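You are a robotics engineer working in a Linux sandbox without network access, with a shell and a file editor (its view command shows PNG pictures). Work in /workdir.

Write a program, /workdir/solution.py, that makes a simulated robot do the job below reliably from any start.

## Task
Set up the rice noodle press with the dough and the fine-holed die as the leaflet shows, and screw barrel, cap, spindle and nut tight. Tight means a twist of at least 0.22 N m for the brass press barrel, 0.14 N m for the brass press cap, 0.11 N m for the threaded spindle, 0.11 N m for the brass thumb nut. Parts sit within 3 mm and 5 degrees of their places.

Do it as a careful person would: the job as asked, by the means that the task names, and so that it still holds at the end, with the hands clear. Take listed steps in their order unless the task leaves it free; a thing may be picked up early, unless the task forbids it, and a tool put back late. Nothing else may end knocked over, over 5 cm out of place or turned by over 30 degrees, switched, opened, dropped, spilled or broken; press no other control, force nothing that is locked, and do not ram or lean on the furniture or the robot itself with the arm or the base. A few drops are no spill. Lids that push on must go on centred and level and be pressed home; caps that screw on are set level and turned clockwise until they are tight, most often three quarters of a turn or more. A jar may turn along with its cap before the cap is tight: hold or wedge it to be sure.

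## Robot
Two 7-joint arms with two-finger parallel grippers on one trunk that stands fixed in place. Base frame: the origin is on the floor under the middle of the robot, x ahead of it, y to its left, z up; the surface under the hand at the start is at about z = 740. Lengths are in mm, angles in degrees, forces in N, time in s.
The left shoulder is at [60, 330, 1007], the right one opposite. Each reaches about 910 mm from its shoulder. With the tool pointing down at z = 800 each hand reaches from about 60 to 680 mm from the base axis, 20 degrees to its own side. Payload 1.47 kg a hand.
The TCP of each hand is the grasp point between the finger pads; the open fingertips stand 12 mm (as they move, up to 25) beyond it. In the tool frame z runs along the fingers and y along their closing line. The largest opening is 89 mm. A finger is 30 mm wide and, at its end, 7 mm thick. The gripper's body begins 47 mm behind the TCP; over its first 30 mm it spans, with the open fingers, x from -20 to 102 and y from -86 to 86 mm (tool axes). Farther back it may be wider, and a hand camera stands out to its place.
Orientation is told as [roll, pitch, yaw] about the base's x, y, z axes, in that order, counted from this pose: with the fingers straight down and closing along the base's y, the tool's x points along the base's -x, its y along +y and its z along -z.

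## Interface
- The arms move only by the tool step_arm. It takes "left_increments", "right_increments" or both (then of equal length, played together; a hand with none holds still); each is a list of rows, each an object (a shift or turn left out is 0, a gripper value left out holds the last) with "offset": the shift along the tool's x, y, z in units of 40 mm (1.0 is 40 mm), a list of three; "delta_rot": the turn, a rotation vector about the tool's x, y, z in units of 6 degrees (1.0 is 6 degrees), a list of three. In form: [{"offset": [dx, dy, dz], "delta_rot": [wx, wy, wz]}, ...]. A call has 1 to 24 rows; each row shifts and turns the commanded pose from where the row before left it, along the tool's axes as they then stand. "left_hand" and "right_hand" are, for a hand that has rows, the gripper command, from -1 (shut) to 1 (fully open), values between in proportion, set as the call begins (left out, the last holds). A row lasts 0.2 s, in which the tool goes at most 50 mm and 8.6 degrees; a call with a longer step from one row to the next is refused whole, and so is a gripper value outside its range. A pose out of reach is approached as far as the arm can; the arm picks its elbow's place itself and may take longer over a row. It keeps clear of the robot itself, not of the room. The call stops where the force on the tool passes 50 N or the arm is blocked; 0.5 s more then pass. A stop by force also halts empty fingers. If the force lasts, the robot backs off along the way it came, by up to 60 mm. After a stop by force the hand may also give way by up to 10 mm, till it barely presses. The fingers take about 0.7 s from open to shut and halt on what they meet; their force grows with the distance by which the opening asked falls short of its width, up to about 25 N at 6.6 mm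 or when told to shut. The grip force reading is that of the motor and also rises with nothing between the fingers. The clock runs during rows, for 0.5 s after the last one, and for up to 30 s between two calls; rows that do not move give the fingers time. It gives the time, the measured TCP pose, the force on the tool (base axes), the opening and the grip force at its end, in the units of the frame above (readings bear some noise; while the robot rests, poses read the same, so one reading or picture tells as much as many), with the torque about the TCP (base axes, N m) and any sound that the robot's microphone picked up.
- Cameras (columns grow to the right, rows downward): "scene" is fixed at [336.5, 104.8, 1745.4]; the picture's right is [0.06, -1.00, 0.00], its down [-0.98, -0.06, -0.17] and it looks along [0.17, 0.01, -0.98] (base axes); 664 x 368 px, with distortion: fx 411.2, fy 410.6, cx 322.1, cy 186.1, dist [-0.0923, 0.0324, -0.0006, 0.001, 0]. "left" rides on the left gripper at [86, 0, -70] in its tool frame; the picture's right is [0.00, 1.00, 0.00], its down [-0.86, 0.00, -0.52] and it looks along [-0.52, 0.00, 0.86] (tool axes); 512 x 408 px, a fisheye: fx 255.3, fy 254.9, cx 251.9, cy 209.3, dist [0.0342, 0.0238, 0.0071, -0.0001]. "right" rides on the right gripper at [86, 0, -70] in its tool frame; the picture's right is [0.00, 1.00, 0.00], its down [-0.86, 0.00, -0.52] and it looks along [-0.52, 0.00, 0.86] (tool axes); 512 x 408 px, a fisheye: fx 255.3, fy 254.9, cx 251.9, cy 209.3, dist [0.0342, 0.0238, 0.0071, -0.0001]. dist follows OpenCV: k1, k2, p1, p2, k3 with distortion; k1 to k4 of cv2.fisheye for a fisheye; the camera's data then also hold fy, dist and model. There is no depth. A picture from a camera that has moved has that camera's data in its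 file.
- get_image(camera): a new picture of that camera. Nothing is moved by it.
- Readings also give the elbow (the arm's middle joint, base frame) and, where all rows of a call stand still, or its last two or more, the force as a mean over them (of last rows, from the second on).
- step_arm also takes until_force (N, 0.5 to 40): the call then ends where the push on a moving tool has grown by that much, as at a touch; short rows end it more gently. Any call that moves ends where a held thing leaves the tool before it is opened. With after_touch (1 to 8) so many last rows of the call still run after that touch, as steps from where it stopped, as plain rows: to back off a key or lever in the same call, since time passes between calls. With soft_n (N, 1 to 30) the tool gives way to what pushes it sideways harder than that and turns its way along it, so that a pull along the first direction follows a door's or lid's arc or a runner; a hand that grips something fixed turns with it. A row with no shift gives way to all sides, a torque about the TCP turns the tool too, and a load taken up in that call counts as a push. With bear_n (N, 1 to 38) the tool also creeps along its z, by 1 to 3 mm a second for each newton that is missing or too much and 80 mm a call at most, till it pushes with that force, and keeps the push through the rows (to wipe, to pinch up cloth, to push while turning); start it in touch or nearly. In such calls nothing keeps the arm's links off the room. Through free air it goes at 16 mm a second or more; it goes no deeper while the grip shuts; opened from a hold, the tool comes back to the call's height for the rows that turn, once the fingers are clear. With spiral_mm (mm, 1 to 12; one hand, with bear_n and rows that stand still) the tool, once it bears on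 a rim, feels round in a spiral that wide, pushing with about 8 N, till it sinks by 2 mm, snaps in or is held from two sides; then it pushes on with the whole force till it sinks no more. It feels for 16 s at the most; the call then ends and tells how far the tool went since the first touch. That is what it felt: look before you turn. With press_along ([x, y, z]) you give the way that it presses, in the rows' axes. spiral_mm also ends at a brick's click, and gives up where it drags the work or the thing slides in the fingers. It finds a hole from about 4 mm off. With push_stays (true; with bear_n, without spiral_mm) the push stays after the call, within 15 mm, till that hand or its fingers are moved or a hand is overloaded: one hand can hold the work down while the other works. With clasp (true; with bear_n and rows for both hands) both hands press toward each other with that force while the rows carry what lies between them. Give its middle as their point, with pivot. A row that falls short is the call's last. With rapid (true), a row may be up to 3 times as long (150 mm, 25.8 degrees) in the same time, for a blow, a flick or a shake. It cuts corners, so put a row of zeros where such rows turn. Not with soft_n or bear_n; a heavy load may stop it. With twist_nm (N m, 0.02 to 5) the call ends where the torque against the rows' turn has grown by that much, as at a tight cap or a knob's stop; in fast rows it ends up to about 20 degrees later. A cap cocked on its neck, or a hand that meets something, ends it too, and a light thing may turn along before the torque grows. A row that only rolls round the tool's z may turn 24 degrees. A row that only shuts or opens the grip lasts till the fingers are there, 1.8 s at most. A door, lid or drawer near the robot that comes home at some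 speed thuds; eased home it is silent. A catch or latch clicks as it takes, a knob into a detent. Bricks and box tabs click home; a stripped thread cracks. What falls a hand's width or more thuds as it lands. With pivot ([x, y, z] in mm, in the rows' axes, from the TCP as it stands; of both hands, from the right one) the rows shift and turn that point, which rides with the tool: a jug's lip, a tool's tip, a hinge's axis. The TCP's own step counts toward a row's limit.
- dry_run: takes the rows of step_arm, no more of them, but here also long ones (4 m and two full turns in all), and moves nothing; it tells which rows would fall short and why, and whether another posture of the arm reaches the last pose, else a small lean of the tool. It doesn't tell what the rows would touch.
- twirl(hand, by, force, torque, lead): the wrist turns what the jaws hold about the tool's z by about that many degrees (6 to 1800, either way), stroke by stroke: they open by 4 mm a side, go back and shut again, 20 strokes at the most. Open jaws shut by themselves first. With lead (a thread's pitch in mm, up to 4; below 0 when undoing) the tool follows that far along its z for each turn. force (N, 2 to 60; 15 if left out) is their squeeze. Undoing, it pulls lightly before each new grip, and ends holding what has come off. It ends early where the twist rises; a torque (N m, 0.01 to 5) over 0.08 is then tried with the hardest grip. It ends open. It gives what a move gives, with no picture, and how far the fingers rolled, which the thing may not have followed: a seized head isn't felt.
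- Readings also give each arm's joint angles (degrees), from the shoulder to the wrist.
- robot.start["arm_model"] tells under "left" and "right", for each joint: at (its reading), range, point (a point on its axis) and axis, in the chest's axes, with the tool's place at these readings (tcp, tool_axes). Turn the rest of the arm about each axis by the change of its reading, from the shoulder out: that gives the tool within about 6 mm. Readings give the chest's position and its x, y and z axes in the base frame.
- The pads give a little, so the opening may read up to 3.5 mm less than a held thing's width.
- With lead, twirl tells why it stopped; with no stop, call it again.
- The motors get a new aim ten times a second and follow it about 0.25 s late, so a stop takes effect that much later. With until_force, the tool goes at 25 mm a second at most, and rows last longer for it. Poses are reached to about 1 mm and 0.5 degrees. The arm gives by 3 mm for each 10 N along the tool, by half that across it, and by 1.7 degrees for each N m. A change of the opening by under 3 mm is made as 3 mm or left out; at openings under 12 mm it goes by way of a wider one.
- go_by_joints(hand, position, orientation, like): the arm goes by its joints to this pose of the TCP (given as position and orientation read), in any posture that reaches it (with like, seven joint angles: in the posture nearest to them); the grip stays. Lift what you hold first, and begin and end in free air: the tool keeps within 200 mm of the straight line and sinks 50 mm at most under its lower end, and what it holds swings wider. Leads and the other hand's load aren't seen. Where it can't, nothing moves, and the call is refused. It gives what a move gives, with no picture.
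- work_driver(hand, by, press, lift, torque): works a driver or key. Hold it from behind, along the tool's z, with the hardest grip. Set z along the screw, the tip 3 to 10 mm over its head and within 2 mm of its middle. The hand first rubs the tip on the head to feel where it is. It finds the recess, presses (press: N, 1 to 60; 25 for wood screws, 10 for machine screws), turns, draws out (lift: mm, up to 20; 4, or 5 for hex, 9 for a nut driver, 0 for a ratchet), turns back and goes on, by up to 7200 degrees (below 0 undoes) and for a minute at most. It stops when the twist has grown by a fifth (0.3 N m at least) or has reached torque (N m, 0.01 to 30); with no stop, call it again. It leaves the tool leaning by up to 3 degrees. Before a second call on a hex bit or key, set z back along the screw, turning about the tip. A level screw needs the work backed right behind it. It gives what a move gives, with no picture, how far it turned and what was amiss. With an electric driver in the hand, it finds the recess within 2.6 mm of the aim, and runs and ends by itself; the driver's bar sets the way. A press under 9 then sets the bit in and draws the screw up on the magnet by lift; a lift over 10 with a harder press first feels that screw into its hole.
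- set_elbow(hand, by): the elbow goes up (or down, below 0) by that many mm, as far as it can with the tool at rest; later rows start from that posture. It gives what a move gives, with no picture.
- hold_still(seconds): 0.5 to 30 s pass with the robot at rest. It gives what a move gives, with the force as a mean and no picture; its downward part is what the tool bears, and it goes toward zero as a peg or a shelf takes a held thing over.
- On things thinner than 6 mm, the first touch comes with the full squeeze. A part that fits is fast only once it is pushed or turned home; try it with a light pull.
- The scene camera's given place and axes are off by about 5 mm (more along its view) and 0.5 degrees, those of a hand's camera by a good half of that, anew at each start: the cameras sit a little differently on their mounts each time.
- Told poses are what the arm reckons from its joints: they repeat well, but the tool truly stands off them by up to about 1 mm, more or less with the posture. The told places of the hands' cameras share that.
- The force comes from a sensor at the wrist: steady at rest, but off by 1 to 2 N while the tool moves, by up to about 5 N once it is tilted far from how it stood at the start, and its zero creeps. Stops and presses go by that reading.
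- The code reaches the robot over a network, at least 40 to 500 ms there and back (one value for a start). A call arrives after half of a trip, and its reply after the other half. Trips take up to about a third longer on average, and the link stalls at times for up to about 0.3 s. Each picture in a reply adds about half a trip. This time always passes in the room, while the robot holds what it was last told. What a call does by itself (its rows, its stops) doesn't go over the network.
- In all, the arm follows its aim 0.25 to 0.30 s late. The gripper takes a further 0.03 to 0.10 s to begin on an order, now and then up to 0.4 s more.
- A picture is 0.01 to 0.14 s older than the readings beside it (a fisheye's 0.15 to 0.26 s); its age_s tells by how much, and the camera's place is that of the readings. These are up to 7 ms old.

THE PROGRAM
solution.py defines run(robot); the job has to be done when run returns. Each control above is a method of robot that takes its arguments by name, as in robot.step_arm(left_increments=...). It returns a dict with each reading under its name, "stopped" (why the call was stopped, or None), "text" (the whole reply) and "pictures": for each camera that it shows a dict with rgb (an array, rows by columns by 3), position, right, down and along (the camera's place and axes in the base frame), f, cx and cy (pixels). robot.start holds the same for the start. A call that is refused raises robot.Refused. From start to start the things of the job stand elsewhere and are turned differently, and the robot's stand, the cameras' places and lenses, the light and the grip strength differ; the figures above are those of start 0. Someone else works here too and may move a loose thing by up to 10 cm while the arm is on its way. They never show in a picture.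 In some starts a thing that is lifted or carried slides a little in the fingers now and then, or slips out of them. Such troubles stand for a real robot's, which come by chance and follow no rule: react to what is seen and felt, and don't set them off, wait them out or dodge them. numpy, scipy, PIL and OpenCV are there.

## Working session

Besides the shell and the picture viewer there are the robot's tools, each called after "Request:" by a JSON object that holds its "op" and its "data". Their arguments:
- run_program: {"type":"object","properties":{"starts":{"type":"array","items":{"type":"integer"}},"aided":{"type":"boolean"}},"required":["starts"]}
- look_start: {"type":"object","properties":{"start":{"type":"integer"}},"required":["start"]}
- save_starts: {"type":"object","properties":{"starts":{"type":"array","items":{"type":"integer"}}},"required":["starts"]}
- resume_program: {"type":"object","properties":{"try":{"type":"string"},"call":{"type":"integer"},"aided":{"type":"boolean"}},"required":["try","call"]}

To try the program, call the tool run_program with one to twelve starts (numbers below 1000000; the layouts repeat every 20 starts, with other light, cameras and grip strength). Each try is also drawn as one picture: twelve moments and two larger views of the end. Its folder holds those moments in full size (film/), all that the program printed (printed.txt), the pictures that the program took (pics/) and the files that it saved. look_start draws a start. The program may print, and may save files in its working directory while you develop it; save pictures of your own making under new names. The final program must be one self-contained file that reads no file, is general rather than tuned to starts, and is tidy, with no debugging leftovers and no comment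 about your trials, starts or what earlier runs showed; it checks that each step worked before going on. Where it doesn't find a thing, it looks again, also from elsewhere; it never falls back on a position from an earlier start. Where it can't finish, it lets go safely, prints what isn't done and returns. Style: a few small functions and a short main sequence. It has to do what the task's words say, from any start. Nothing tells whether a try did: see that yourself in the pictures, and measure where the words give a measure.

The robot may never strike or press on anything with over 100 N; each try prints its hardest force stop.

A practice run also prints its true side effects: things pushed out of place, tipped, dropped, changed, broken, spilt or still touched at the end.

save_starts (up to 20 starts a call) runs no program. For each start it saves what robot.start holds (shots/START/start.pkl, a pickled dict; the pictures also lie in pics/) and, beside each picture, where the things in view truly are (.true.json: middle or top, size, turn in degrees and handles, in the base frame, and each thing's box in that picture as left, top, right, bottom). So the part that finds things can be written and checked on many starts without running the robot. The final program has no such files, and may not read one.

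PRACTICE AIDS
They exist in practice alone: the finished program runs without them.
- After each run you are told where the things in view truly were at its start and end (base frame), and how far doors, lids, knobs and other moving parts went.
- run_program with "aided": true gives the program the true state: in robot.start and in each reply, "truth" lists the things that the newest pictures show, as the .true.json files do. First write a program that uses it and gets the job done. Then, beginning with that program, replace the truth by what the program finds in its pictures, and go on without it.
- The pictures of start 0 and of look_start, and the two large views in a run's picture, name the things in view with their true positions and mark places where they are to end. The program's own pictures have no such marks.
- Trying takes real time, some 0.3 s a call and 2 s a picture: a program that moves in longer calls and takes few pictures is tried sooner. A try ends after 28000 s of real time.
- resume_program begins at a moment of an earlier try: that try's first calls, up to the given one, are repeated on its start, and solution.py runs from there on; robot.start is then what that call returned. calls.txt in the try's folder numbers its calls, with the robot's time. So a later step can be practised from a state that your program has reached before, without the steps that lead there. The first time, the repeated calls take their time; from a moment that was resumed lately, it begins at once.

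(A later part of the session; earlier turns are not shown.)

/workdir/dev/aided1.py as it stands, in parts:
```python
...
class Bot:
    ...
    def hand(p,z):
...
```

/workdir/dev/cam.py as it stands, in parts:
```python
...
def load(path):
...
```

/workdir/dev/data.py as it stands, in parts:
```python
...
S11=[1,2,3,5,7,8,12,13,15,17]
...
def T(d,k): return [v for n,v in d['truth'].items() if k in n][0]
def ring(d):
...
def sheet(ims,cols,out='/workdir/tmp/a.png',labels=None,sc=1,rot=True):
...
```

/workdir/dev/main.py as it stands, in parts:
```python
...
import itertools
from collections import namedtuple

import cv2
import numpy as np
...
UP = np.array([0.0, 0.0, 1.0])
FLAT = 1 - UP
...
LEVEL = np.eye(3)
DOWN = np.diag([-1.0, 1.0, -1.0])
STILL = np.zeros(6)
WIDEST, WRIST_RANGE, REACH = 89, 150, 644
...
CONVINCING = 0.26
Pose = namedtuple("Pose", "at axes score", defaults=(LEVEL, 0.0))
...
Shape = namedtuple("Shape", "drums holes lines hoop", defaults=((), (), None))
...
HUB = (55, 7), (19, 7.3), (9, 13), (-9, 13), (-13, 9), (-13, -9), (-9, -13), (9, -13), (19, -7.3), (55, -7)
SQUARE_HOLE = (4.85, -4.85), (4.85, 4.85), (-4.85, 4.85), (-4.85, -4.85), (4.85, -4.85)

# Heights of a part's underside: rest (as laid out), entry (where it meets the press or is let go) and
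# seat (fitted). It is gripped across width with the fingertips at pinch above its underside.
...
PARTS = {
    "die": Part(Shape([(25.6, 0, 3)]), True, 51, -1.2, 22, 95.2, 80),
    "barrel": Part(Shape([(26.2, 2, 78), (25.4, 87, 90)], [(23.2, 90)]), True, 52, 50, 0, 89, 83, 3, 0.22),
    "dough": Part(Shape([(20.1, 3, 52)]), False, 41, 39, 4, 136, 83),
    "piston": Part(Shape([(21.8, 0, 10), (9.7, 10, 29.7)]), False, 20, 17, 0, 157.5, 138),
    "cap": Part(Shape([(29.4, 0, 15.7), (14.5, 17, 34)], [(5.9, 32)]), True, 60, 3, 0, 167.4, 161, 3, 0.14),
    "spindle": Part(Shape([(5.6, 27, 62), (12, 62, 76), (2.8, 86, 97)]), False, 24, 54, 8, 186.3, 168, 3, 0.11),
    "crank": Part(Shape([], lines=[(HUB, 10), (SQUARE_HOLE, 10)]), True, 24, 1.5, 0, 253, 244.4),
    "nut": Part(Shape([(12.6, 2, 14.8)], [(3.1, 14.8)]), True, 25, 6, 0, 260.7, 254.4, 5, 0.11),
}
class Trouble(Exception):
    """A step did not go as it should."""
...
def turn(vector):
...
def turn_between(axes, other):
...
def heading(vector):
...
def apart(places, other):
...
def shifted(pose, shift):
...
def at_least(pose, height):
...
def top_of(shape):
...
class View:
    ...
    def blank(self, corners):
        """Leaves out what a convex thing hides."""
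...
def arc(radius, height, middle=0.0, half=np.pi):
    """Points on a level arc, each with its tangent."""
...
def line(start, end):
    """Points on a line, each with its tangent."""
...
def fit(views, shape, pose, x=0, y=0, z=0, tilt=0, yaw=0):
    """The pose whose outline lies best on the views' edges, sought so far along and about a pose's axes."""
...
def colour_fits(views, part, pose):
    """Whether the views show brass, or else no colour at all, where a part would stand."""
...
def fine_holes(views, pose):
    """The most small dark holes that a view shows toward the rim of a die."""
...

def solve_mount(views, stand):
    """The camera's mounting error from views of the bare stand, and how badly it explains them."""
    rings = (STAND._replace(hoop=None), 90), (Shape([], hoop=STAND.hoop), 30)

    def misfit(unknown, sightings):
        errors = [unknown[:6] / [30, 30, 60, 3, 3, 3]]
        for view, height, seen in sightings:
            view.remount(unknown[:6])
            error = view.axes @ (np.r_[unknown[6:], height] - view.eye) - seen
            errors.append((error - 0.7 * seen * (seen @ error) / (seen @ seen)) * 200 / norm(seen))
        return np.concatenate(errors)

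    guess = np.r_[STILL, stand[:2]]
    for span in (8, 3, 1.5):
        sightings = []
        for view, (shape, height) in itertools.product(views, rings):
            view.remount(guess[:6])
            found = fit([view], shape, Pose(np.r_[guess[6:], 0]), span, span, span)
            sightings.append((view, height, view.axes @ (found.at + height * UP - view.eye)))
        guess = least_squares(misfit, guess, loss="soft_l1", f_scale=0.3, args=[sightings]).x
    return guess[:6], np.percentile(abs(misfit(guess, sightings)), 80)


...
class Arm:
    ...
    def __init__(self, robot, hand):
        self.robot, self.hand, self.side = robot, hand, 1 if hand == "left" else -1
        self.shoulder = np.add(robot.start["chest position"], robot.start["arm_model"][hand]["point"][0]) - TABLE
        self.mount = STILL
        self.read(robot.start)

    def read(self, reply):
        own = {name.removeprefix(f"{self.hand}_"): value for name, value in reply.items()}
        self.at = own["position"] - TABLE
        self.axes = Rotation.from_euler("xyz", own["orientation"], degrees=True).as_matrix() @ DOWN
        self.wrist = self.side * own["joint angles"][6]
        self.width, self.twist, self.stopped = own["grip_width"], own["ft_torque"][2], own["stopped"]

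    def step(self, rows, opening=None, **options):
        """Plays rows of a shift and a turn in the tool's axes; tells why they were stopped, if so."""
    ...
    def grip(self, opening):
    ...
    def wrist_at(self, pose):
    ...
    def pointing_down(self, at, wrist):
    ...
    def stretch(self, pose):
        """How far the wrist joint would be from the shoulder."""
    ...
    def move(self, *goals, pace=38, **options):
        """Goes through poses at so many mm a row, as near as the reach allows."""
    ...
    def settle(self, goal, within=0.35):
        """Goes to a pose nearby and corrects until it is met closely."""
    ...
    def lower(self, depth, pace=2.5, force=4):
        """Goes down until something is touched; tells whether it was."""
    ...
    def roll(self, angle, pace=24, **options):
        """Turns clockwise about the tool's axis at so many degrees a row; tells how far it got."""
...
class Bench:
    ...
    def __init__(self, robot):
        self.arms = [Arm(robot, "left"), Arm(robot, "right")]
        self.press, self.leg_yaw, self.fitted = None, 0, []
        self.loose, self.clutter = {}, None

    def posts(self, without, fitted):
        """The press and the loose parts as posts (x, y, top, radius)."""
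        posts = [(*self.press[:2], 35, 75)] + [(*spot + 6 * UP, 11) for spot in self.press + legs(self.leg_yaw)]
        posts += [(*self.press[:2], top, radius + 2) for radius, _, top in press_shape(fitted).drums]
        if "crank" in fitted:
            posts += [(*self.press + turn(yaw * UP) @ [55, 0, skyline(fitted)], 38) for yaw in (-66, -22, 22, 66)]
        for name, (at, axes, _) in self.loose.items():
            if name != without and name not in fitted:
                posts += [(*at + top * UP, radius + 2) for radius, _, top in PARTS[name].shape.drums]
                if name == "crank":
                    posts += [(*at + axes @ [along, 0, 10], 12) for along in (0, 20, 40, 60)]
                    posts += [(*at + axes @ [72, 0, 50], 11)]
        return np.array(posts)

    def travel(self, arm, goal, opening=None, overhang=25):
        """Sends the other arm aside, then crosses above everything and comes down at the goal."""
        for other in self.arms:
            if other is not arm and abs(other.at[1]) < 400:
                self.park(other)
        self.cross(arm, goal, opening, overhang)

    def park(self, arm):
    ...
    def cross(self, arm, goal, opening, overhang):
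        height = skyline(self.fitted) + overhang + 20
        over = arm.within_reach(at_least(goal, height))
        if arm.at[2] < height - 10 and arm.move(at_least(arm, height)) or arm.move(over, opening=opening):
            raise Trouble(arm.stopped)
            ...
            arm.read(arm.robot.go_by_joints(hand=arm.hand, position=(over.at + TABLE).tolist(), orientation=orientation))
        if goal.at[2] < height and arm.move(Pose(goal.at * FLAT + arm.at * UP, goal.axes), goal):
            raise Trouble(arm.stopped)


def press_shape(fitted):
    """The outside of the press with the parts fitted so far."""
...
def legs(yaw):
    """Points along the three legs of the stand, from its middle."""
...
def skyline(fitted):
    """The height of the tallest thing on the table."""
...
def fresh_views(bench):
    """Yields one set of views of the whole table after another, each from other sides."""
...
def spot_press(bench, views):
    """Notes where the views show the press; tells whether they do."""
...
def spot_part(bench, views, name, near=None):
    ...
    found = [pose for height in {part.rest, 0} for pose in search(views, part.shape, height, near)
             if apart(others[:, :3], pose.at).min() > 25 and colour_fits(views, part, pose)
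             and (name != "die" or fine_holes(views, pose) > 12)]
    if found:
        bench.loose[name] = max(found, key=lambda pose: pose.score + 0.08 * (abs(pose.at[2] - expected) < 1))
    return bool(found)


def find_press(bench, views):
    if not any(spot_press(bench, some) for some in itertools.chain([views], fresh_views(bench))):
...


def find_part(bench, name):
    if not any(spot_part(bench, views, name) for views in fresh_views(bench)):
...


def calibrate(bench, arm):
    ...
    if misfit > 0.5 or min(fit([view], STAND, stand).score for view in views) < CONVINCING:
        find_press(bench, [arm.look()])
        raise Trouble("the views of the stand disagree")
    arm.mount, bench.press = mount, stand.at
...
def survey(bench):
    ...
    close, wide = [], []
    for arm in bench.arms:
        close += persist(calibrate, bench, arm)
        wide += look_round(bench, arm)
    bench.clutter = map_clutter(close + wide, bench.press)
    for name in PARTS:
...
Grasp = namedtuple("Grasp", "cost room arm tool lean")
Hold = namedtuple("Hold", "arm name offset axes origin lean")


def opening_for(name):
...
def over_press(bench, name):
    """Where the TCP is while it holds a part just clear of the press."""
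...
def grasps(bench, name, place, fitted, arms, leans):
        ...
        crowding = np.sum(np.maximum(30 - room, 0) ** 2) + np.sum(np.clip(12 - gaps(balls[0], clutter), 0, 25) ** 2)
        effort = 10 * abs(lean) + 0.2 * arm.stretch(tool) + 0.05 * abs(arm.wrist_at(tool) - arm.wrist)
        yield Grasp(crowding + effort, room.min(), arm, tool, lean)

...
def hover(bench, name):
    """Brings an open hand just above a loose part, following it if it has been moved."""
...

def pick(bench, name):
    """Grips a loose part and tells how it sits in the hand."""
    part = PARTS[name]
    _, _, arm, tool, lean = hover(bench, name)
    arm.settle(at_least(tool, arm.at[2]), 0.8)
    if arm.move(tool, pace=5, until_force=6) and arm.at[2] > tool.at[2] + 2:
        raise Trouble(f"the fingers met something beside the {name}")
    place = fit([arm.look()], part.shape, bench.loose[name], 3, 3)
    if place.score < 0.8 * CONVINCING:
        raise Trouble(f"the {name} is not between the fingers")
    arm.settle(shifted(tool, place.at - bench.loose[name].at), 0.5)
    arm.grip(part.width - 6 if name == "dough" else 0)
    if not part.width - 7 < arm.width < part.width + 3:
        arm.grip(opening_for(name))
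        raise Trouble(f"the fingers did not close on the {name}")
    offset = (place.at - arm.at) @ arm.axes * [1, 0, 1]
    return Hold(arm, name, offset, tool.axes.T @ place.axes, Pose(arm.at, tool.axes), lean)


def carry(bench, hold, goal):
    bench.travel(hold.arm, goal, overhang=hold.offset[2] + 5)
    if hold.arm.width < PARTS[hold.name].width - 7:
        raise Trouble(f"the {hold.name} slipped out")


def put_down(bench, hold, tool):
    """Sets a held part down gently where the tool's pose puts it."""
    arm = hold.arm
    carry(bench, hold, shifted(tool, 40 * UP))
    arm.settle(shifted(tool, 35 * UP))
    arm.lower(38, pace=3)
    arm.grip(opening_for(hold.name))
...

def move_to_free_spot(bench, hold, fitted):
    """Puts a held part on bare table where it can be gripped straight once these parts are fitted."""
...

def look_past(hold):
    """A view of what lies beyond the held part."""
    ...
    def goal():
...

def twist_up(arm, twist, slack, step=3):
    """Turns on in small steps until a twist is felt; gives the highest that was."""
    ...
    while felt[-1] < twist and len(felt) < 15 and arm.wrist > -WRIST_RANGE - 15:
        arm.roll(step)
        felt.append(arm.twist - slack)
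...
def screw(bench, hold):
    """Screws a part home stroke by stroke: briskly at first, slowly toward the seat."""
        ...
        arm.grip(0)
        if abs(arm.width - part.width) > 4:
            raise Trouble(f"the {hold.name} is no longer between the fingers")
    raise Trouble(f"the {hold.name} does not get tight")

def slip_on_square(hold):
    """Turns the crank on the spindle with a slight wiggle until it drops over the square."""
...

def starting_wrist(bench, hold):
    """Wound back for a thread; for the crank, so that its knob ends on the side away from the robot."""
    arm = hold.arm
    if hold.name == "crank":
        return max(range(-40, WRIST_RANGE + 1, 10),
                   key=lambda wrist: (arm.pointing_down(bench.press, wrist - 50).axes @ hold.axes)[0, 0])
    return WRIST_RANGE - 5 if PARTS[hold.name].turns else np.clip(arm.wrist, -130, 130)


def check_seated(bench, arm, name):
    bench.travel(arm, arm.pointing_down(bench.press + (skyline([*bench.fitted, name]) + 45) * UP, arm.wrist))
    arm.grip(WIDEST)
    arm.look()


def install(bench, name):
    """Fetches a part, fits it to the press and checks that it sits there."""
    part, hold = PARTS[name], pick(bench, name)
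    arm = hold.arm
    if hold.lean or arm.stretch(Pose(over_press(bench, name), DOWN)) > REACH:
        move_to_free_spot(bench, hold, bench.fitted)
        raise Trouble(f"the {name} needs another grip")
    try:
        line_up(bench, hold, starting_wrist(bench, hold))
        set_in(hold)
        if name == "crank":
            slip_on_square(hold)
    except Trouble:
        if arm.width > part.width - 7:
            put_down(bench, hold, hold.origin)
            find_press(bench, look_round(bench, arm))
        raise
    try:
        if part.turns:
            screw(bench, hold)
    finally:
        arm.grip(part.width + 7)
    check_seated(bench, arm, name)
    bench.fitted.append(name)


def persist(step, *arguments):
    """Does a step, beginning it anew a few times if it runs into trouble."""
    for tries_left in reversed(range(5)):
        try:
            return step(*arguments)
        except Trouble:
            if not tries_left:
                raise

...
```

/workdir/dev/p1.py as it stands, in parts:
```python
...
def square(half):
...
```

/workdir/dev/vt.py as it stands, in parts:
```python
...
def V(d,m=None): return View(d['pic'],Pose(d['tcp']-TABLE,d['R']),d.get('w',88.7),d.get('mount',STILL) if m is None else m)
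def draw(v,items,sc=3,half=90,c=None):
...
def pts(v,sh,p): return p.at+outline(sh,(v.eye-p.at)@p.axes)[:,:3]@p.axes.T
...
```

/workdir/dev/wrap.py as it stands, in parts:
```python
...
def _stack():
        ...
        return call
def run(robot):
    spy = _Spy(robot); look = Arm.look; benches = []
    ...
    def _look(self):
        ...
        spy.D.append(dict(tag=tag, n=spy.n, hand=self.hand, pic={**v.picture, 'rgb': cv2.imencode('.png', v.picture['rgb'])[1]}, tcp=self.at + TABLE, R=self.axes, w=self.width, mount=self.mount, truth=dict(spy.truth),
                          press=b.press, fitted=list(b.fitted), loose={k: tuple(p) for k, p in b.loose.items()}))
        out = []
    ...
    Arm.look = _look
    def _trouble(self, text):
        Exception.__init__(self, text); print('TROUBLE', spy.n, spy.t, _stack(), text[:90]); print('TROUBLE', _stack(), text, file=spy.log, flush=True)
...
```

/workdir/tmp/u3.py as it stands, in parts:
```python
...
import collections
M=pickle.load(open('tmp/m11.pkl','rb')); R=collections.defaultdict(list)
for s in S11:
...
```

View /workdir/tmp/a.png

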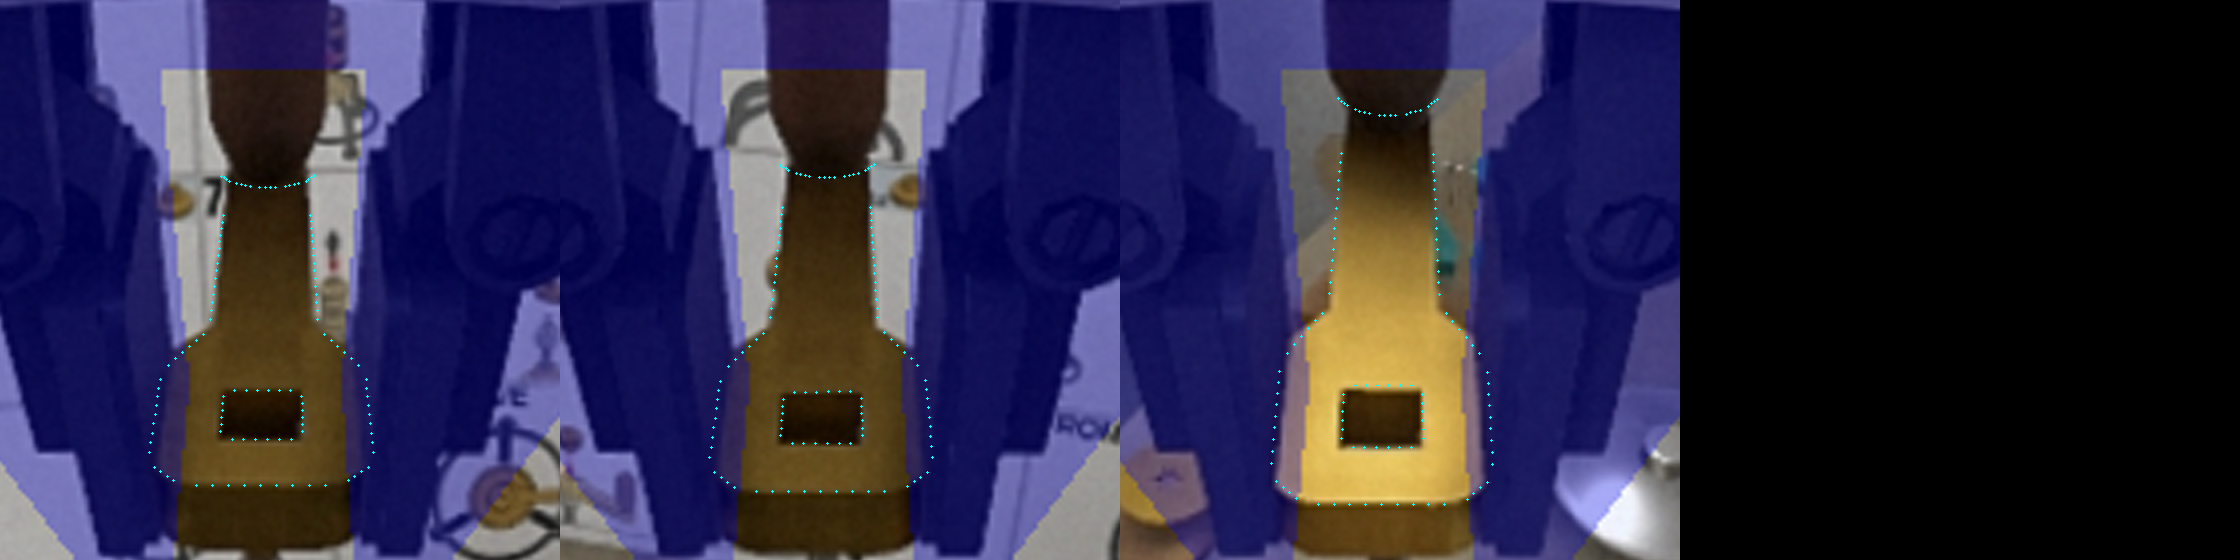

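```bash
cd /workdir; cat > tmp/s6.py <<'E'
import sys; sys.path.insert(0,'dev')
from vt import *
M=pickle.load(open('tmp/m11.pkl','rb'))
print(list(M)[:3])
R={};ims={}
for n,ss in((11,S11),(12,(4,10,16))):
  for s in ss:
    for d in load(s,n):
        if d['tag'].startswith('after '): k=d['tag'].split()[1].replace('fine','die'); v=V(d,M[s,d['hand']])
        elif d['tag'].endswith('check_seated'): k=d['tag'].split(':')[0]; v=V(d)
        else: continue
        P=PARTS[k]; order=list(PARTS); fitted=order[:order.index(k)+1]
        pr=fit([v],press_shape(fitted),Pose(np.r_[ring(d),0]),4,4)
        sh=P.shape if P.turns or k=='crank' else Shape([],[(r,t) for r,_,t in P.shape.drums])
        A=turn(T(d,'crank')['yaw']*UP)@turn([0,6,0]) if k=='crank' else LEVEL
        q=fit([v],sh,Pose(pr.at+(P.seat+5)*UP,A),z=10,y=0 if P.turns else 2,tilt=8*(k=='crank'),yaw=4*(k=='crank'))
        R.setdefault(k,[]).append((round(q.at[2]-P.seat,1),round(q.score,2),int(colour_fits([v],P,q))))
        ims.setdefault(k,[]).append(draw(v,[pts(v,sh,q)],1.6,60))
for k in R: print(k,*[tuple(map(float,x)) for x in R[k]])
sheet([i for k in('die','dough','piston','crank') for i in ims[k][-8:]],8)
E
python3 tmp/s6.py
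```

```text
[(1, 'left'), (2, 'left'), (3, 'left')]Traceback (most recent call last):
  File "/workdir/tmp/s6.py", line 9, in <module>
    if d['tag'].startswith('after '): k=d['tag'].split()[1].replace('fine','die'); v=V(d,M[s,d['hand']])
                                                                                         ~^^^^^^^^^^^^^
KeyError: (1, 'right')
```

View /workdir/tmp/a.png

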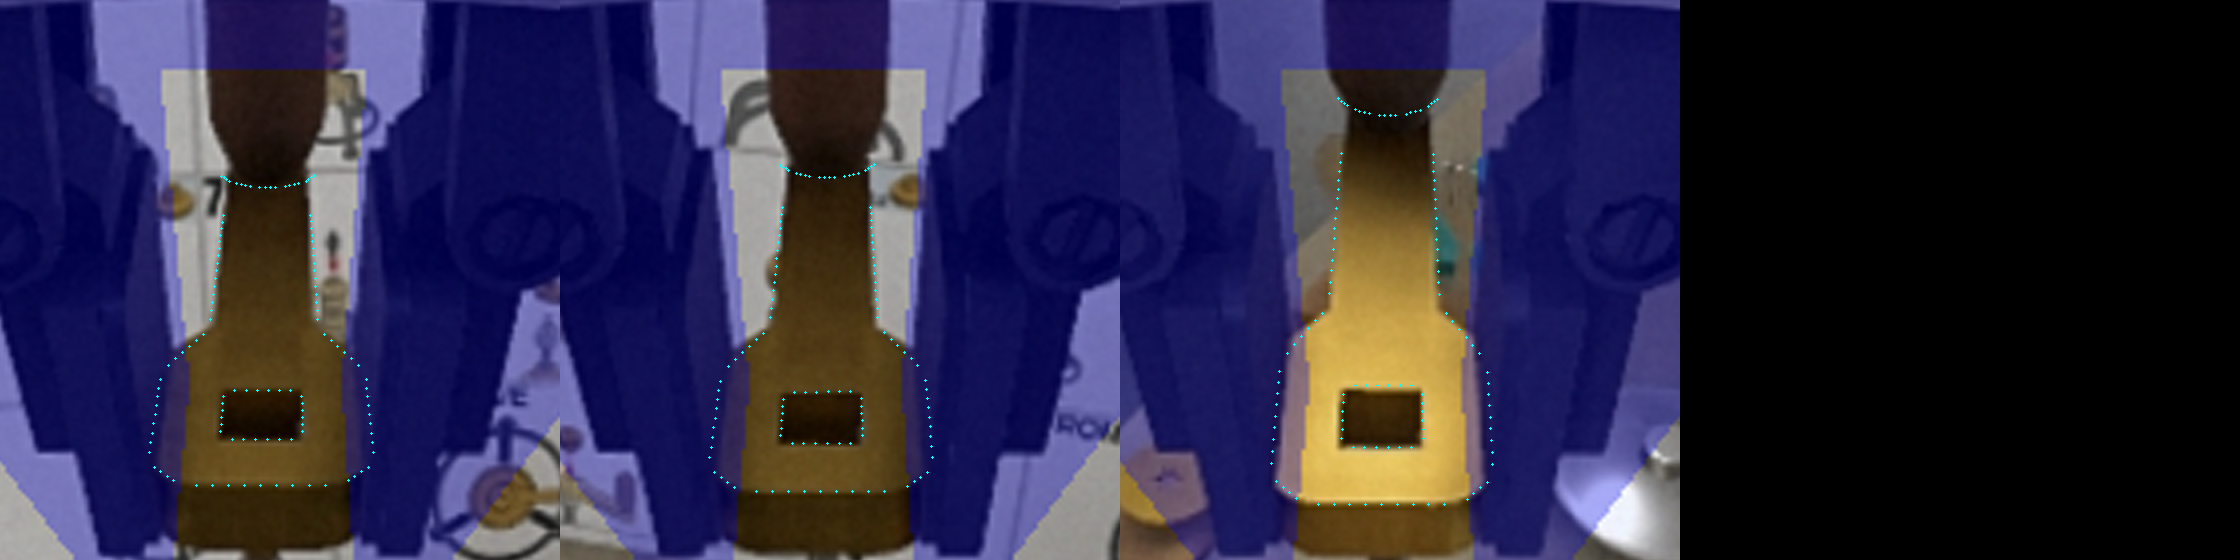

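```bash
cd /workdir; sed -i "s/if d\['tag'\].startswith('after '):/if d['tag'].startswith('after ') and (s,d['hand']) in M:/" tmp/s6.py; python3 tmp/s6.py
```

```text
[(1, 'left'), (2, 'left'), (3, 'left')]
die (10.5, 0.39, 1.0) (10.0, 0.38, 1.0) (10.4, 0.36, 1.0) (10.4, 0.37, 1.0) (-0.5, 0.34, 1.0) (10.4, 0.35, 1.0) (10.4, 0.39, 1.0) (10.2, 0.33, 1.0) (10.4, 0.36, 1.0) (10.2, 0.35, 1.0) (-0.9, 0.44, 1.0) (0.5, 0.4, 1.0) (14.6, 0.47, 1.0)
barrel (0.0, 0.53, 1.0) (0.0, 0.48, 1.0) (0.2, 0.51, 1.0) (0.0, 0.57, 1.0) (0.4, 0.51, 1.0) (0.0, 0.49, 1.0) (0.1, 0.61, 1.0) (0.0, 0.5, 1.0) (-0.1, 0.51, 1.0)
dough (4.5, 0.2, 0.0) (2.0, 0.23, 0.0) (6.4, 0.21, 0.0) (12.6, 0.19, 0.0) (8.8, 0.21, 0.0) (2.2, 0.2, 0.0) (-4.4, 0.27, 0.0) (-2.8, 0.23, 0.0) (10.0, 0.26, 0.0) (9.2, 0.27, 0.0)
spindle (0.4, 0.42, 1.0) (0.6, 0.42, 0.0) (0.4, 0.43, 1.0) (0.5, 0.3, 1.0) (1.6, 0.41, 1.0) (0.9, 0.41, 1.0) (0.1, 0.3, 1.0) (0.0, 0.39, 1.0) (-0.2, 0.35, 1.0) (-0.1, 0.42, 1.0)
crank (2.8, 0.52, 1.0) (3.2, 0.63, 1.0) (3.9, 0.49, 1.0) (4.3, 0.49, 1.0) (4.9, 0.65, 1.0) (3.5, 0.59, 1.0) (3.0, 0.62, 1.0) (3.5, 0.5, 1.0) (4.1, 0.66, 1.0)
piston (-0.1, 0.42, 1.0) (0.8, 0.4, 1.0) (0.1, 0.4, 1.0) (-0.4, 0.44, 1.0) (-0.2, 0.41, 0.0)
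cap (0.1, 0.53, 1.0) (0.5, 0.51, 1.0) (0.5, 0.49, 1.0) (0.0, 0.53, 1.0) (-0.4, 0.49, 1.0) (-1.0, 0.51, 1.0)
nut (1.1, 0.52, 1.0)
```

View /workdir/tmp/a.png

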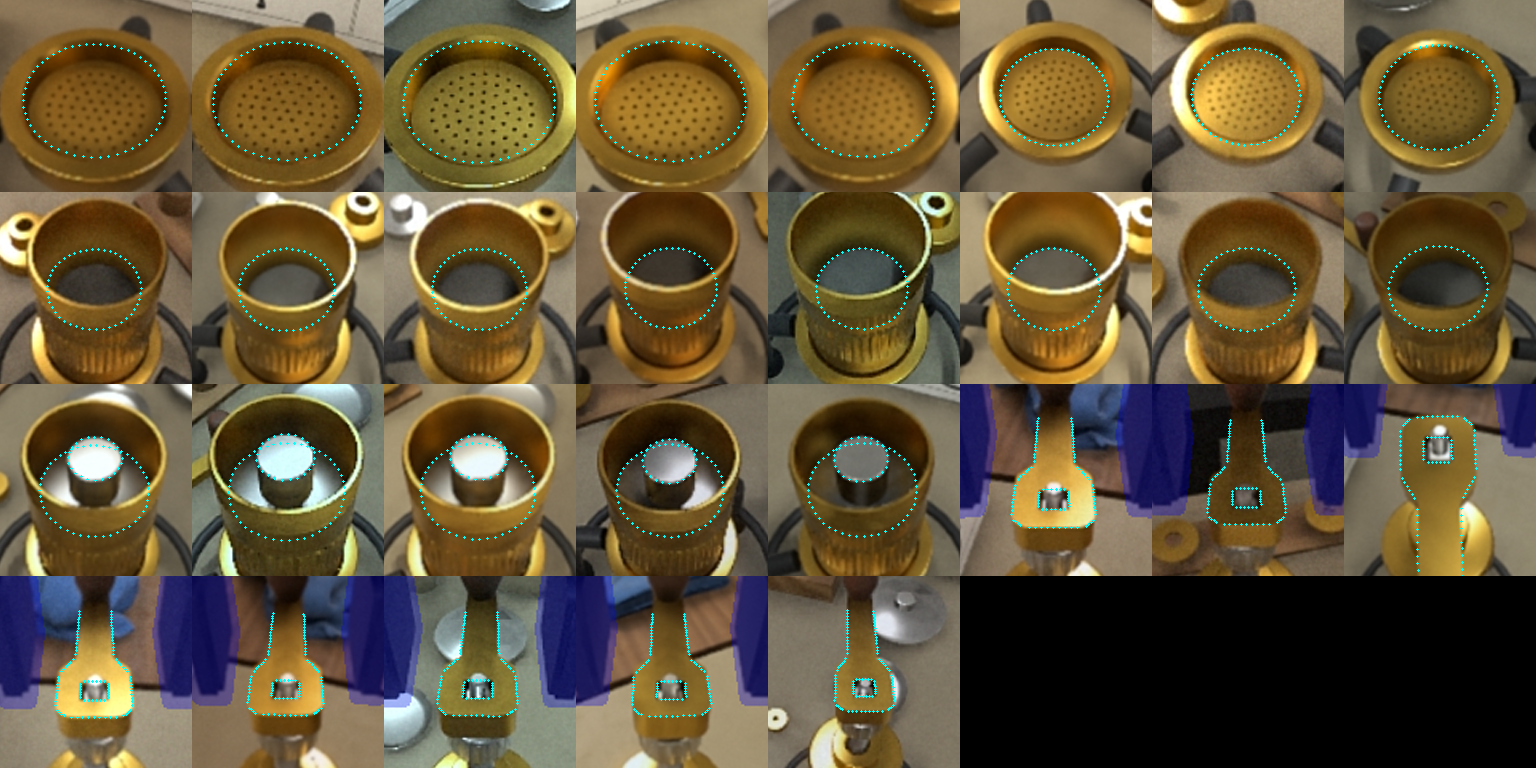

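```bash
cd /workdir; cp dev/main.py dev/main_012.py; python3 - <<'E'
import pickle
s=pickle.load(open('/workdir/shots/0/start.pkl','rb'))
print(s['arm_model']['left']['range'], s['arm_model']['left']['point'][0])
src=open('/workdir/dev/main.py').read()
def rep(a,b,n=1):
    global src
    assert src.count(a)==n,(a,src.count(a)); src=src.replace(a,b)
rep('''SQUARE_HOLE = (4.85, -4.85), (4.85, 4.85), (-4.85, 4.85), (-4.85, -4.85), (4.85, -4.85)
''','''SQUARE_HOLE = (4.85, -4.85), (4.85, 4.85), (-4.85, 4.85), (-4.85, -4.85), (4.85, -4.85)
KNOB = [(72 + 9 * np.cos(angle), 9 * np.sin(angle)) for angle in np.linspace(0, 2 * np.pi, 11)]
''')
rep('lines=[(HUB, 10), (SQUARE_HOLE, 10)]), True, 24, 1.5, 0, 253, 244.4),','lines=[(HUB, 10), (SQUARE_HOLE, 10)]), True, 24, 1.5, 0, 253, 244.4),')
rep('260.7, 254.4, 5, 0.11','260.7, 254.4, 6, 0.11')
rep('''        self.width, self.twist, self.stopped = own["grip_width"], own["ft_torque"][2], own["stopped"]
''','''        self.load, self.twist = -own["contact_force"][2], own["ft_torque"][2]
        self.width, self.stopped = own["grip_width"], own["stopped"]
''')
rep('''        if "crank" in fitted:
            posts += [(*self.press + turn(yaw * UP) @ [55, 0, skyline(fitted)], 38) for yaw in (-66, -22, 22, 66)]
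        for name, (at, axes, _) in self.loose.items():
            if name != without and name not in fitted:
''','''        for name, (at, axes, _) in self.loose.items():
            if name != without and (name in self.fitted or name not in fitted):
''')
rep('''        if goal.at[2] < height and arm.move(Pose(goal.at * FLAT + arm.at * UP, goal.axes), goal):
''','''        if goal.at[2] < height - 1 and arm.move(at_least(goal, height), goal, pace=15, until_force=8):
''')
a=src.index('def find_press(bench, views):'); b=src.index('def find_part(')
src=src[:a]+'''def find_press(bench, *first_views):
    if not any(spot_press(bench, views) for views in itertools.chain(first_views, fresh_views(bench))):
        raise Trouble("the press is nowhere to be seen")


'''+src[b:]
rep('''        find_press(bench, [arm.look()])
''','')
rep('''Hold = namedtuple("Hold", "arm name offset axes origin lean")
''','''

class Hold:
    """A part in a hand, with its pose in the tool's frame."""

    def __init__(self, name, grasp, place):
        self.name, self.part, self.arm, self.lean = name, PARTS[name], grasp.arm, grasp.lean
        self.origin = Pose(self.arm.at, grasp.tool.axes)
        self.note(place, self.origin)

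    def note(self, pose, tool):
        self.offset, self.axes = (pose.at - tool.at) @ tool.axes * [1, 0, 1], tool.axes.T @ pose.axes

    def pose(self):
        return Pose(self.arm.at + self.arm.axes @ self.offset, self.arm.axes @ self.axes)

    def height(self):
        if not self.firm():
            raise Trouble(f"the {self.name} slipped out")
        return self.pose().at[2]

    def firm(self):
        return -7 < self.arm.width - self.part.width < 3

    def upright_at(self, place, wrist):
        """The tool's pose that holds the part upright at a place."""
        axes = self.arm.pointing_down(place, wrist).axes
        axes = turn(np.degrees(np.cross(axes @ self.axes @ UP, UP))) @ axes
        return Pose(place - axes @ self.offset, axes)

    def look(self):
        """Notes if the part has slid or drooped in the fingers; gives the view of what lies beyond it."""
        view, was, shape, droop = self.arm.look(), self.pose(), self.part.shape, 0
        if self.name == "crank":
            shape, droop = shape._replace(lines=[*shape.lines, (KNOB, 50), (KNOB[3:8], 10)]), 6
        now = fit([view], shape, Pose(was.at - 5 * UP, was.axes @ turn([0, droop, 0])), z=6, tilt=droop)
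        slid = was.at[2] - now.at[2] > 2.5 or turn_between(was.axes, now.axes)[1] > 2.5
        if slid and now.score > 1.1 * fit([view], shape, was, z=1.2).score:
            self.note(now, self.arm)
        rims = [arc(radius, height) for radius, _, top in shape.drums for height in (0, top)]
        rims += [line([*corner, 0], [*corner, height]) for corners, height in shape.lines for corner in corners]
        view.blank(self.pose().at + np.vstack(rims)[:, :3] @ self.pose().axes.T)
        return view
''')
rep('''        effort = 10 * abs(lean) + 0.2 * arm.stretch(tool) + 0.05 * abs(arm.wrist_at(tool) - arm.wrist)
''','''        effort = 10 * abs(lean) + 0.2 * arm.stretch(tool) + (arm.wrist_at(tool) / 60) ** 4
''')
a=src.index('def pick(bench, name):'); b=src.index('def move_to_free_spot(')
src=src[:a]+'''def pick(bench, name):
    """Grips a loose part and tells how it sits in the hand."""
    part, grasp = PARTS[name], hover(bench, name)
    arm, tool = grasp.arm, grasp.tool
    arm.settle(at_least(tool, arm.at[2]), 0.8)
    if arm.move(tool, pace=5, until_force=6) and arm.at[2] > tool.at[2] + 2:
        raise Trouble(f"the fingers met something beside the {name}")
    place = fit([arm.look()], part.shape, bench.loose[name], 3, 3)
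    if place.score < 0.8 * CONVINCING:
        raise Trouble(f"the {name} is not between the fingers")
    arm.settle(shifted(tool, place.at - bench.loose[name].at), 0.5)
    arm.grip(part.width - 6 if name == "dough" else 0)
    hold = Hold(name, grasp, place)
    if not hold.firm():
        arm.grip(opening_for(name))
        raise Trouble(f"the fingers did not close on the {name}")
    return hold


def put_down(bench, hold, tool):
    """Sets a held part down gently where the tool's pose puts it."""
    try:
        bench.travel(hold.arm, shifted(tool, 40 * UP), overhang=hold.offset[2] + 5)
        hold.arm.settle(shifted(tool, 35 * UP), 0.7)
    finally:
        hold.arm.lower(hold.arm.at[2] - tool.at[2] + 3, pace=3)
        hold.arm.grip(opening_for(hold.name))
    bench.loose[hold.name] = Pose(tool.at + tool.axes @ hold.offset, turn(heading(hold.pose().axes[:, 0]) * UP))


'''+src[b:]
a=src.index('def look_past(hold):'); b=src.index('def twist_up(')
src=src[:a]+'''def starting_wrist(bench, hold):
    """Wound back for a thread; for the crank, so that its knob ends out of the way to the nut."""
    if hold.name == "crank" and "nut" in bench.loose:
        toward_nut = bench.loose["nut"].at - bench.press
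        return min(range(-40, WRIST_RANGE - 10, 10),
                   key=lambda wrist: toward_nut @ hold.upright_at(bench.press, wrist - 50).axes @ hold.axes[:, 0])
    return WRIST_RANGE - 15 if hold.part.turns or hold.name == "crank" else np.clip(hold.arm.wrist, -120, 120)


def line_up(bench, hold):
    """Holds a part just above the press, on its axis."""
    wrist, top = starting_wrist(bench, hold), top_of(press_shape(bench.fitted))
    for aside in (70, -70, 70, -70) if hold.name == "crank" else (0, 0, 70, -70, 0):
        tool, expected = hold.upright_at(bench.press + (top + 20) * UP, wrist), bench.press
        bench.travel(hold.arm, shifted(tool, aside * tool.axes[:, 1]), overhang=hold.offset[2] + 5)
        if spot_press(bench, [hold.look()]) and apart(bench.press, expected) < 4:
            hold.arm.move(hold.upright_at(bench.press + (top + 15) * UP, wrist))
            return hold.arm.settle(hold.upright_at(bench.press + (top + 5) * UP, wrist))
    raise Trouble("the press is not where it seemed to be")


def set_in(hold):
    """Lowers a part to its entry, feeling for the opening if it lands on the rim."""
    arm, entry = hold.arm, hold.part.entry
    hangs = hold.name in ("dough", "piston")
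    for feel in (False, False, True, True):
        if feel and hold.name != "dough":
            arm.step([STILL] * 3, bear_n=4, spiral_mm=3)
        if not arm.lower(max(hold.height() - entry, 0) + (0 if hangs else 4)) and not hangs:
            raise Trouble(f"the {hold.name} met nothing")
        if hold.height() < entry + (8 if hold.name == "spindle" else 2):
            return
        hold.look()
    arm.move(shifted(arm, 4 * UP))
    if arm.load < 8:
        raise Trouble(f"the {hold.name} does not go in")
    arm.move(shifted(arm, -4 * UP))  # The press hangs on it, so its thread has caught.


def slip_on_square(hold):
    """Turns the crank on the spindle with a slight wiggle until it drops over the square."""
    arm, down = hold.arm, -hold.axes[:, 2]
    start, pressing = Pose(arm.at, arm.axes), {"pivot": hold.offset.tolist(), "press_along": down.tolist()}
    for wiggle in (0.7, 1.1, 0.9, 1.6):
        circling = np.diff(wiggle * np.exp(2j * np.pi * np.arange(10) / 4.5))
        shifts = [hold.axes @ [way.real, way.imag, 0] for way in circling]
        arm.step([np.r_[wiggle * hold.axes[:, 0], 0, 0, 0]])
        for _ in range(8):
            arm.step([np.r_[shift, 1.5 * down] for shift in shifts], bear_n=4, twist_nm=0.08, **pressing)
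            if arm.stopped or hold.height() < hold.part.entry - 3:
                arm.step([np.r_[shift / 2, 0, 0, 0] for shift in shifts], bear_n=6, **pressing)
            if hold.height() < hold.part.seat + 3.5:
                return
        arm.move(Pose(start.at + 4 * UP, arm.axes), shifted(start, 4 * UP))
        arm.settle(shifted(start, 3 * UP))
        arm.lower(12)
    raise Trouble("the crank does not go over the square")


'''+src[b:]
rep('def twist_up(arm, twist, slack, step=3):','def twist_up(arm, twist, slack):')
rep('arm.roll(step)','arm.roll(3)')
rep('''        if abs(arm.width - part.width) > 4:
''','''        if not hold.firm():
''')
a=src.rindex('def slip_on_square(hold):'); b=src.index('def run(robot):')
src=src[:a]+'''def check_seated(bench, arm, name):
    """Looks whether a part sits in its place; one that lies deep in the press is looked at from right above."""
    part, deep = PARTS[name], name in ("die", "dough")
    for wrist in (np.clip(arm.wrist, -120, 120), 60, -60):
        tool = arm.pointing_down(bench.press + (skyline([*bench.fitted, name]) + 45) * UP, wrist)
        arm.move(at_least(arm, tool.at[2]))
        bench.travel(arm, shifted(tool, -70 * deep * tool.axes[:, 0]), WIDEST)
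        views = [arm.look()]
        if spot_press(bench, views):
            seat = Pose(bench.press + part.seat * UP, bench.loose[name].axes)
            seen = fit(views, part.shape, shifted(seat, 4 * UP), z=7, tilt=10 * (name == "crank"))
            if deep and looks_like(views, name, seat):
                return
            if not deep and seen.score > 0.8 * CONVINCING and norm(seen.at - seat.at) < (7 if name == "crank" else 3):
                return
    raise Trouble(f"the {name} does not sit in its place")


def install(bench, name):
    """Fetches a part, fits it to the press and checks that it sits there."""
    hold = pick(bench, name)
    arm, part = hold.arm, hold.part
    if hold.lean or arm.stretch(Pose(over_press(bench, name), DOWN)) > REACH:
        move_to_free_spot(bench, hold, bench.fitted)
        raise Trouble(f"the {name} needs another grip")
    try:
        line_up(bench, hold)
        set_in(hold)
        if name == "crank":
            slip_on_square(hold)
    except Trouble:
        if hold.firm():
            put_down(bench, hold, hold.origin)
        else:
            del bench.loose[name]
        raise
    bench.loose[name] = Pose(bench.press + part.seat * UP, hold.pose().axes)
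    try:
        if part.turns:
            screw(bench, hold)
        arm.grip(part.width + 7)
        check_seated(bench, arm, name)
    except Trouble:
        arm.grip(part.width + 7)
        del bench.loose[name]
        raise
    bench.fitted.append(name)


def persist(step, bench, *arguments):
    """Does a step; if it runs into trouble, looks where the press stands and begins anew, a few times."""
    for tries_left in reversed(range(5)):
        try:
            return step(bench, *arguments)
        except Trouble:
            if not tries_left:
                raise
            find_press(bench)


'''+src[b:]
rep('''def solve_mount(''','''def looks_like(views, name, pose):
    return colour_fits(views, PARTS[name], pose) and (name != "die" or fine_holes(views, pose) > 12)


def solve_mount(''')
rep('''> 25 and colour_fits(views, part, pose)
             and (name != "die" or fine_holes(views, pose) > 12)]''','''> 25 and looks_like(views, name, pose)]''')
src=src.replace('bench.loose','bench.places').replace('self.loose','self.places')
open('/workdir/dev/main.py','w').write(src)
E
sed -i 's/b.loose.items/b.places.items/' dev/wrap.py; cat tmp/u1.py; grep -n "def move_to_free_spot" -A14 dev/main.py
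```

```text
[[-175.0, 175.0], [-116.0, 118.0], [-175.0, 175.0], [-3.0, 181.0], [-175.0, 175.0], [-95.0, 178.0], [-175.0, 175.0]] [60.0, 330.0, 0.0]
import sys; sys.path.insert(0,'/workdir/dev')
from vt import *
import json,glob
for s in range(20):
    r=FakeRobot(s); b=Bench(r)
    t=json.load(open(glob.glob(f'shots/{s}/pics/*scene.true.json')[0]))['things']; d=dict(truth={x['name']:x for x in t})
    vs=[View(r.start['pictures'][a.hand],Pose(a.at,a.axes),a.width,a.mount) for a in b.arms]
    f=search(vs,STAND,0); print(s,[(np.round(p.at[:2]-ring(d),1),round(p.score,2)) for p in f[:2]],end=' ')
    spot_press(b,vs); print(b.leg_yaw,(T(d,"stand")["yaw"]+90)%120,end=" "); b.press=np.r_[ring(d),0]; b.loose={k:true_pose(d,k) for k in PARTS}; b.clutter=np.zeros((0,4)); order=list(PARTS); t0=time.time()
    for i,k in enumerate(order):
        g=straight_grasp(b,k,b.loose[k],order[:i])
        if g: print(k,g.arm.hand[0],round(g.room),end=' | ')
        else:
            g=cheapest(grasps(b,k,b.loose[k],[],b.arms,range(-24,25,12))); print(k,'AWKWARD',g and (g.arm.hand,round(g.room),g.lean),end=' | ')
    print(round(time.time()-t0,1))
748:def move_to_free_spot(bench, hold, fitted):
749-    """Puts a held part on bare table where it can be gripped straight once these parts are fitted."""
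750-    name, cells = hold.name, GRID[::16, ::16].reshape(-1, 3)
751-    room = gaps(np.c_[cells, cells[:, 2]], np.vstack([bench.clutter, bench.posts(name, bench.fitted)]))
752-    for cell in cells[np.argsort(0.1 * apart(cells, hold.origin.at) - np.minimum(room, 70))][:80]:
753-        place = Pose(cell, bench.places[name].axes)
754-        grasp = cheapest(grasps(bench, name, place, bench.fitted, [hold.arm], [hold.lean]))
755-        if grasp and grasp.room > 10 and straight_grasp(bench, name, shifted(place, 20 * UP), fitted):
756-            return put_down(bench, hold, grasp.tool)
757-    put_down(bench, hold, hold.origin)
758-    raise Trouble(f"there is no free spot for the {name}")
759-
760-
761-def make_handy(bench, name, fitted):
762-    """Moves a part that could not be gripped straight once these parts are fitted."""
```

```bash
cd /workdir; python3 - <<'E'
src=open('/workdir/dev/main.py').read()
def rep(a,b,n=1):
    global src
    assert src.count(a)==n,(a,src.count(a)); src=src.replace(a,b)
a=src.index('    def posts(self'); b=src.index('    def travel(')
src=src[:a]+'''    def posts(self, without, fitted):
        """The stand and the other parts as posts (x, y, top, radius), with these parts fitted."""
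        posts = [(*self.press[:2], 35, 75), (*self.press[:2], 94, 36)]
        posts += [(*spot + 6 * UP, 11) for spot in self.press + legs(self.leg_yaw)]
        for name in self.places.keys() - {without}:
            at = self.press + PARTS[name].seat * UP if name in fitted else self.places[name].at
            posts += [(*at + top * UP, radius + 2) for radius, _, top in PARTS[name].shape.drums]
            if name == "crank" and (name in self.fitted or name not in fitted):
                lever = (0, 0, 10), (20, 0, 10), (40, 0, 10), (60, 0, 10), (72, 0, 50)
                posts += [(*at + self.places[name].axes @ spot, 12) for spot in lever]
        return np.array(posts)

'''+src[b:]
a=src.index('def put_down('); b=src.index('def move_to_free_spot(')
src=src[:a]+'''def put_down(bench, hold, tool):
    """Sets a held part down gently where the tool's pose puts it, or else where the hand was stopped."""
    arm = hold.arm
    try:
        bench.travel(arm, shifted(tool, 40 * UP), overhang=hold.offset[2] + 5)
        arm.settle(shifted(tool, 35 * UP), 0.7)
    finally:
        arm.lower(hold.height() + 3, pace=3)
        place = hold.pose()
        bench.places[hold.name] = Pose(place.at, turn(heading(place.axes[:, 0]) * UP))
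        arm.grip(opening_for(hold.name))


'''+src[b:]
rep('''    def height(self):
''','''    def height(self):
        """The height of the part's underside, as long as it is held."""
''')
rep('(top + 20) * UP','(top + 25) * UP')
rep('''    for arm in bench.arms:
        bench.park(arm)
''','''    for arm in bench.arms:
        with suppress(Trouble, robot.Refused):
            bench.park(arm)
''')
rep('from collections import namedtuple\n','from collections import namedtuple\nfrom contextlib import suppress\n')
open('/workdir/dev/main.py','w').write(src)
w=open('/workdir/dev/wrap.py').read()
w=w.replace('''    def _trouble(self''','''    note = Hold.note
    def _note(self, pose, tool):
        old = getattr(self, 'offset', None), getattr(self, 'axes', None); note(self, pose, tool)
        if old[0] is not None: print('SLID', spy.n, spy.t, _stack(), self.offset - old[0], turn_between(old[1], self.axes))
    Hold.note = _note
    def _trouble(self''')
open('/workdir/dev/wrap.py','w').write(w)
E
sed -i 's/b\.loose/b.places/g' tmp/u1.py tmp/u3.py; python3 -m pyflakes dev/main.py 2>&1 | head; python3 tmp/u1.py | cut -c1-220; cat dev/main.py dev/wrap.py > solution.py
```

```text
python3.13: No module named pyflakes
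0 [(array([-0.9,  0.7]), np.float64(0.41))] 8 3.0 die l 43 | barrel l 43 | dough l 42 | piston AWKWARD ('right', 30, 0) | cap l 28 | spindle l 90 | crank l 11 | nut l 118 | 0.3
1 [(array([0.8, 0.3]), np.float64(0.5))] 116 0.0 die l 71 | barrel l 79 | dough l 49 | piston r 35 | cap r 29 | spindle r 70 | crank r 31 | nut l 41 | 0.3
2 [(array([-4.9, -3.8]), np.float64(0.46))] 0 2.0 die l 65 | barrel l 46 | dough l 56 | piston r 44 | cap r 42 | spindle r 41 | crank r 22 | nut r 173 | 0.3
3 [(array([-2.6, -0.9]), np.float64(0.51))] 4 7.0 die l 38 | barrel l 69 | dough l 41 | piston r 48 | cap r 33 | spindle r 45 | crank r 134 | nut l 62 | 0.3
4 [(array([ 3.6, -0.4]), np.float64(0.51))] 116 0.0 die l 49 | barrel l 57 | dough l 44 | piston r 43 | cap r 30 | spindle r 59 | crank r 91 | nut l 30 | 0.3
5 [(array([ 0.5, -4.8]), np.float64(0.36))] 0 7.0 die l 57 | barrel l 36 | dough l 52 | piston r 34 | cap r 35 | spindle r 85 | crank r 120 | nut r 33 | 0.3
6 [(array([2.5, 3. ]), np.float64(0.41))] 8 5.0 die l 43 | barrel l 48 | dough l 46 | piston r 32 | cap l 38 | spindle l 80 | crank r 91 | nut r 47 | 0.3
7 [(array([-1.8, -1. ]), np.float64(0.46))] 116 0.0 die l 50 | barrel l 40 | dough l 35 | piston r 50 | cap r 32 | spindle r 65 | crank r 39 | nut l 93 | 0.3
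8 [(array([-2.1,  3.9]), np.float64(0.41))] 4 4.0 die l 33 | barrel l 31 | dough l 53 | piston r 50 | cap r 27 | spindle r 78 | crank r 30 | nut l 29 | 0.3
9 [(array([-4. , -1.2]), np.float64(0.48))] 44 46.0 die l 45 | barrel l 91 | dough l 68 | piston r 33 | cap r 38 | spindle r 86 | crank r 35 | nut l 148 | 0.3
10 [(array([-1.8, -0.5]), np.float64(0.49))] 4 0.0 die l 89 | barrel l 49 | dough l 40 | piston r 36 | cap r 35 | spindle r 94 | crank r 111 | nut AWKWARD ('right', 18, 12) | 0.2
11 [(array([-2.4, -3. ]), np.float64(0.49))] 0 2.0 die l 41 | barrel l 46 | dough l 44 | piston r 31 | cap l 16 | spindle r 39 | crank l 30 | nut l 80 | 0.4
12 [(array([ 2. , -1.4]), np.float64(0.53))] 116 119.0 die l 60 | barrel l 32 | dough l 50 | piston r 28 | cap r 26 | spindle r 56 | crank r 28 | nut r 51 | 0.3
13 [(array([1.7, 4.8]), np.float64(0.48))] 4 5.0 die l 31 | barrel l 33 | dough l 53 | piston r 48 | cap r 29 | spindle r 76 | crank r 15 | nut l 129 | 0.3
14 [(array([0.1, 2.2]), np.float64(0.5))] 116 118.0 die l 30 | barrel l 45 | dough l 60 | piston r 39 | cap r 36 | spindle l 65 | crank l 41 | nut l 136 | 0.3
15 [(array([ 0.3, -0.3]), np.float64(0.5))] 8 4.0 die r 64 | barrel l 58 | dough l 65 | piston r 52 | cap r 26 | spindle r 60 | crank r 19 | nut l 42 | 0.3
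16 [(array([-1.5,  3.5]), np.float64(0.44))] 116 116.0 die l 40 | barrel l 80 | dough l 43 | piston r 33 | cap r 10 | spindle r 35 | crank r 32 | nut l 24 | 0.3
17 [(array([ 0.2, -0.5]), np.float64(0.42))] 92 95.0 die l 37 | barrel l 40 | dough l 65 | piston r 33 | cap r 31 | spindle r 108 | crank r 21 | nut l 161 | 0.3
18 [(array([-3. , -1.6]), np.float64(0.49))] 112 113.0 die l 48 | barrel l 48 | dough l 49 | piston l 31 | cap r 35 | spindle r 55 | crank r 66 | nut r 167 | 0.3
19 [(array([ 0.4, -0.1]), np.float64(0.43))] 20 22.0 die l 56 | barrel l 49 | dough l 65 | piston r 84 | cap r 24 | spindle r 95 | crank r 52 | nut r 119 | 0.2
```

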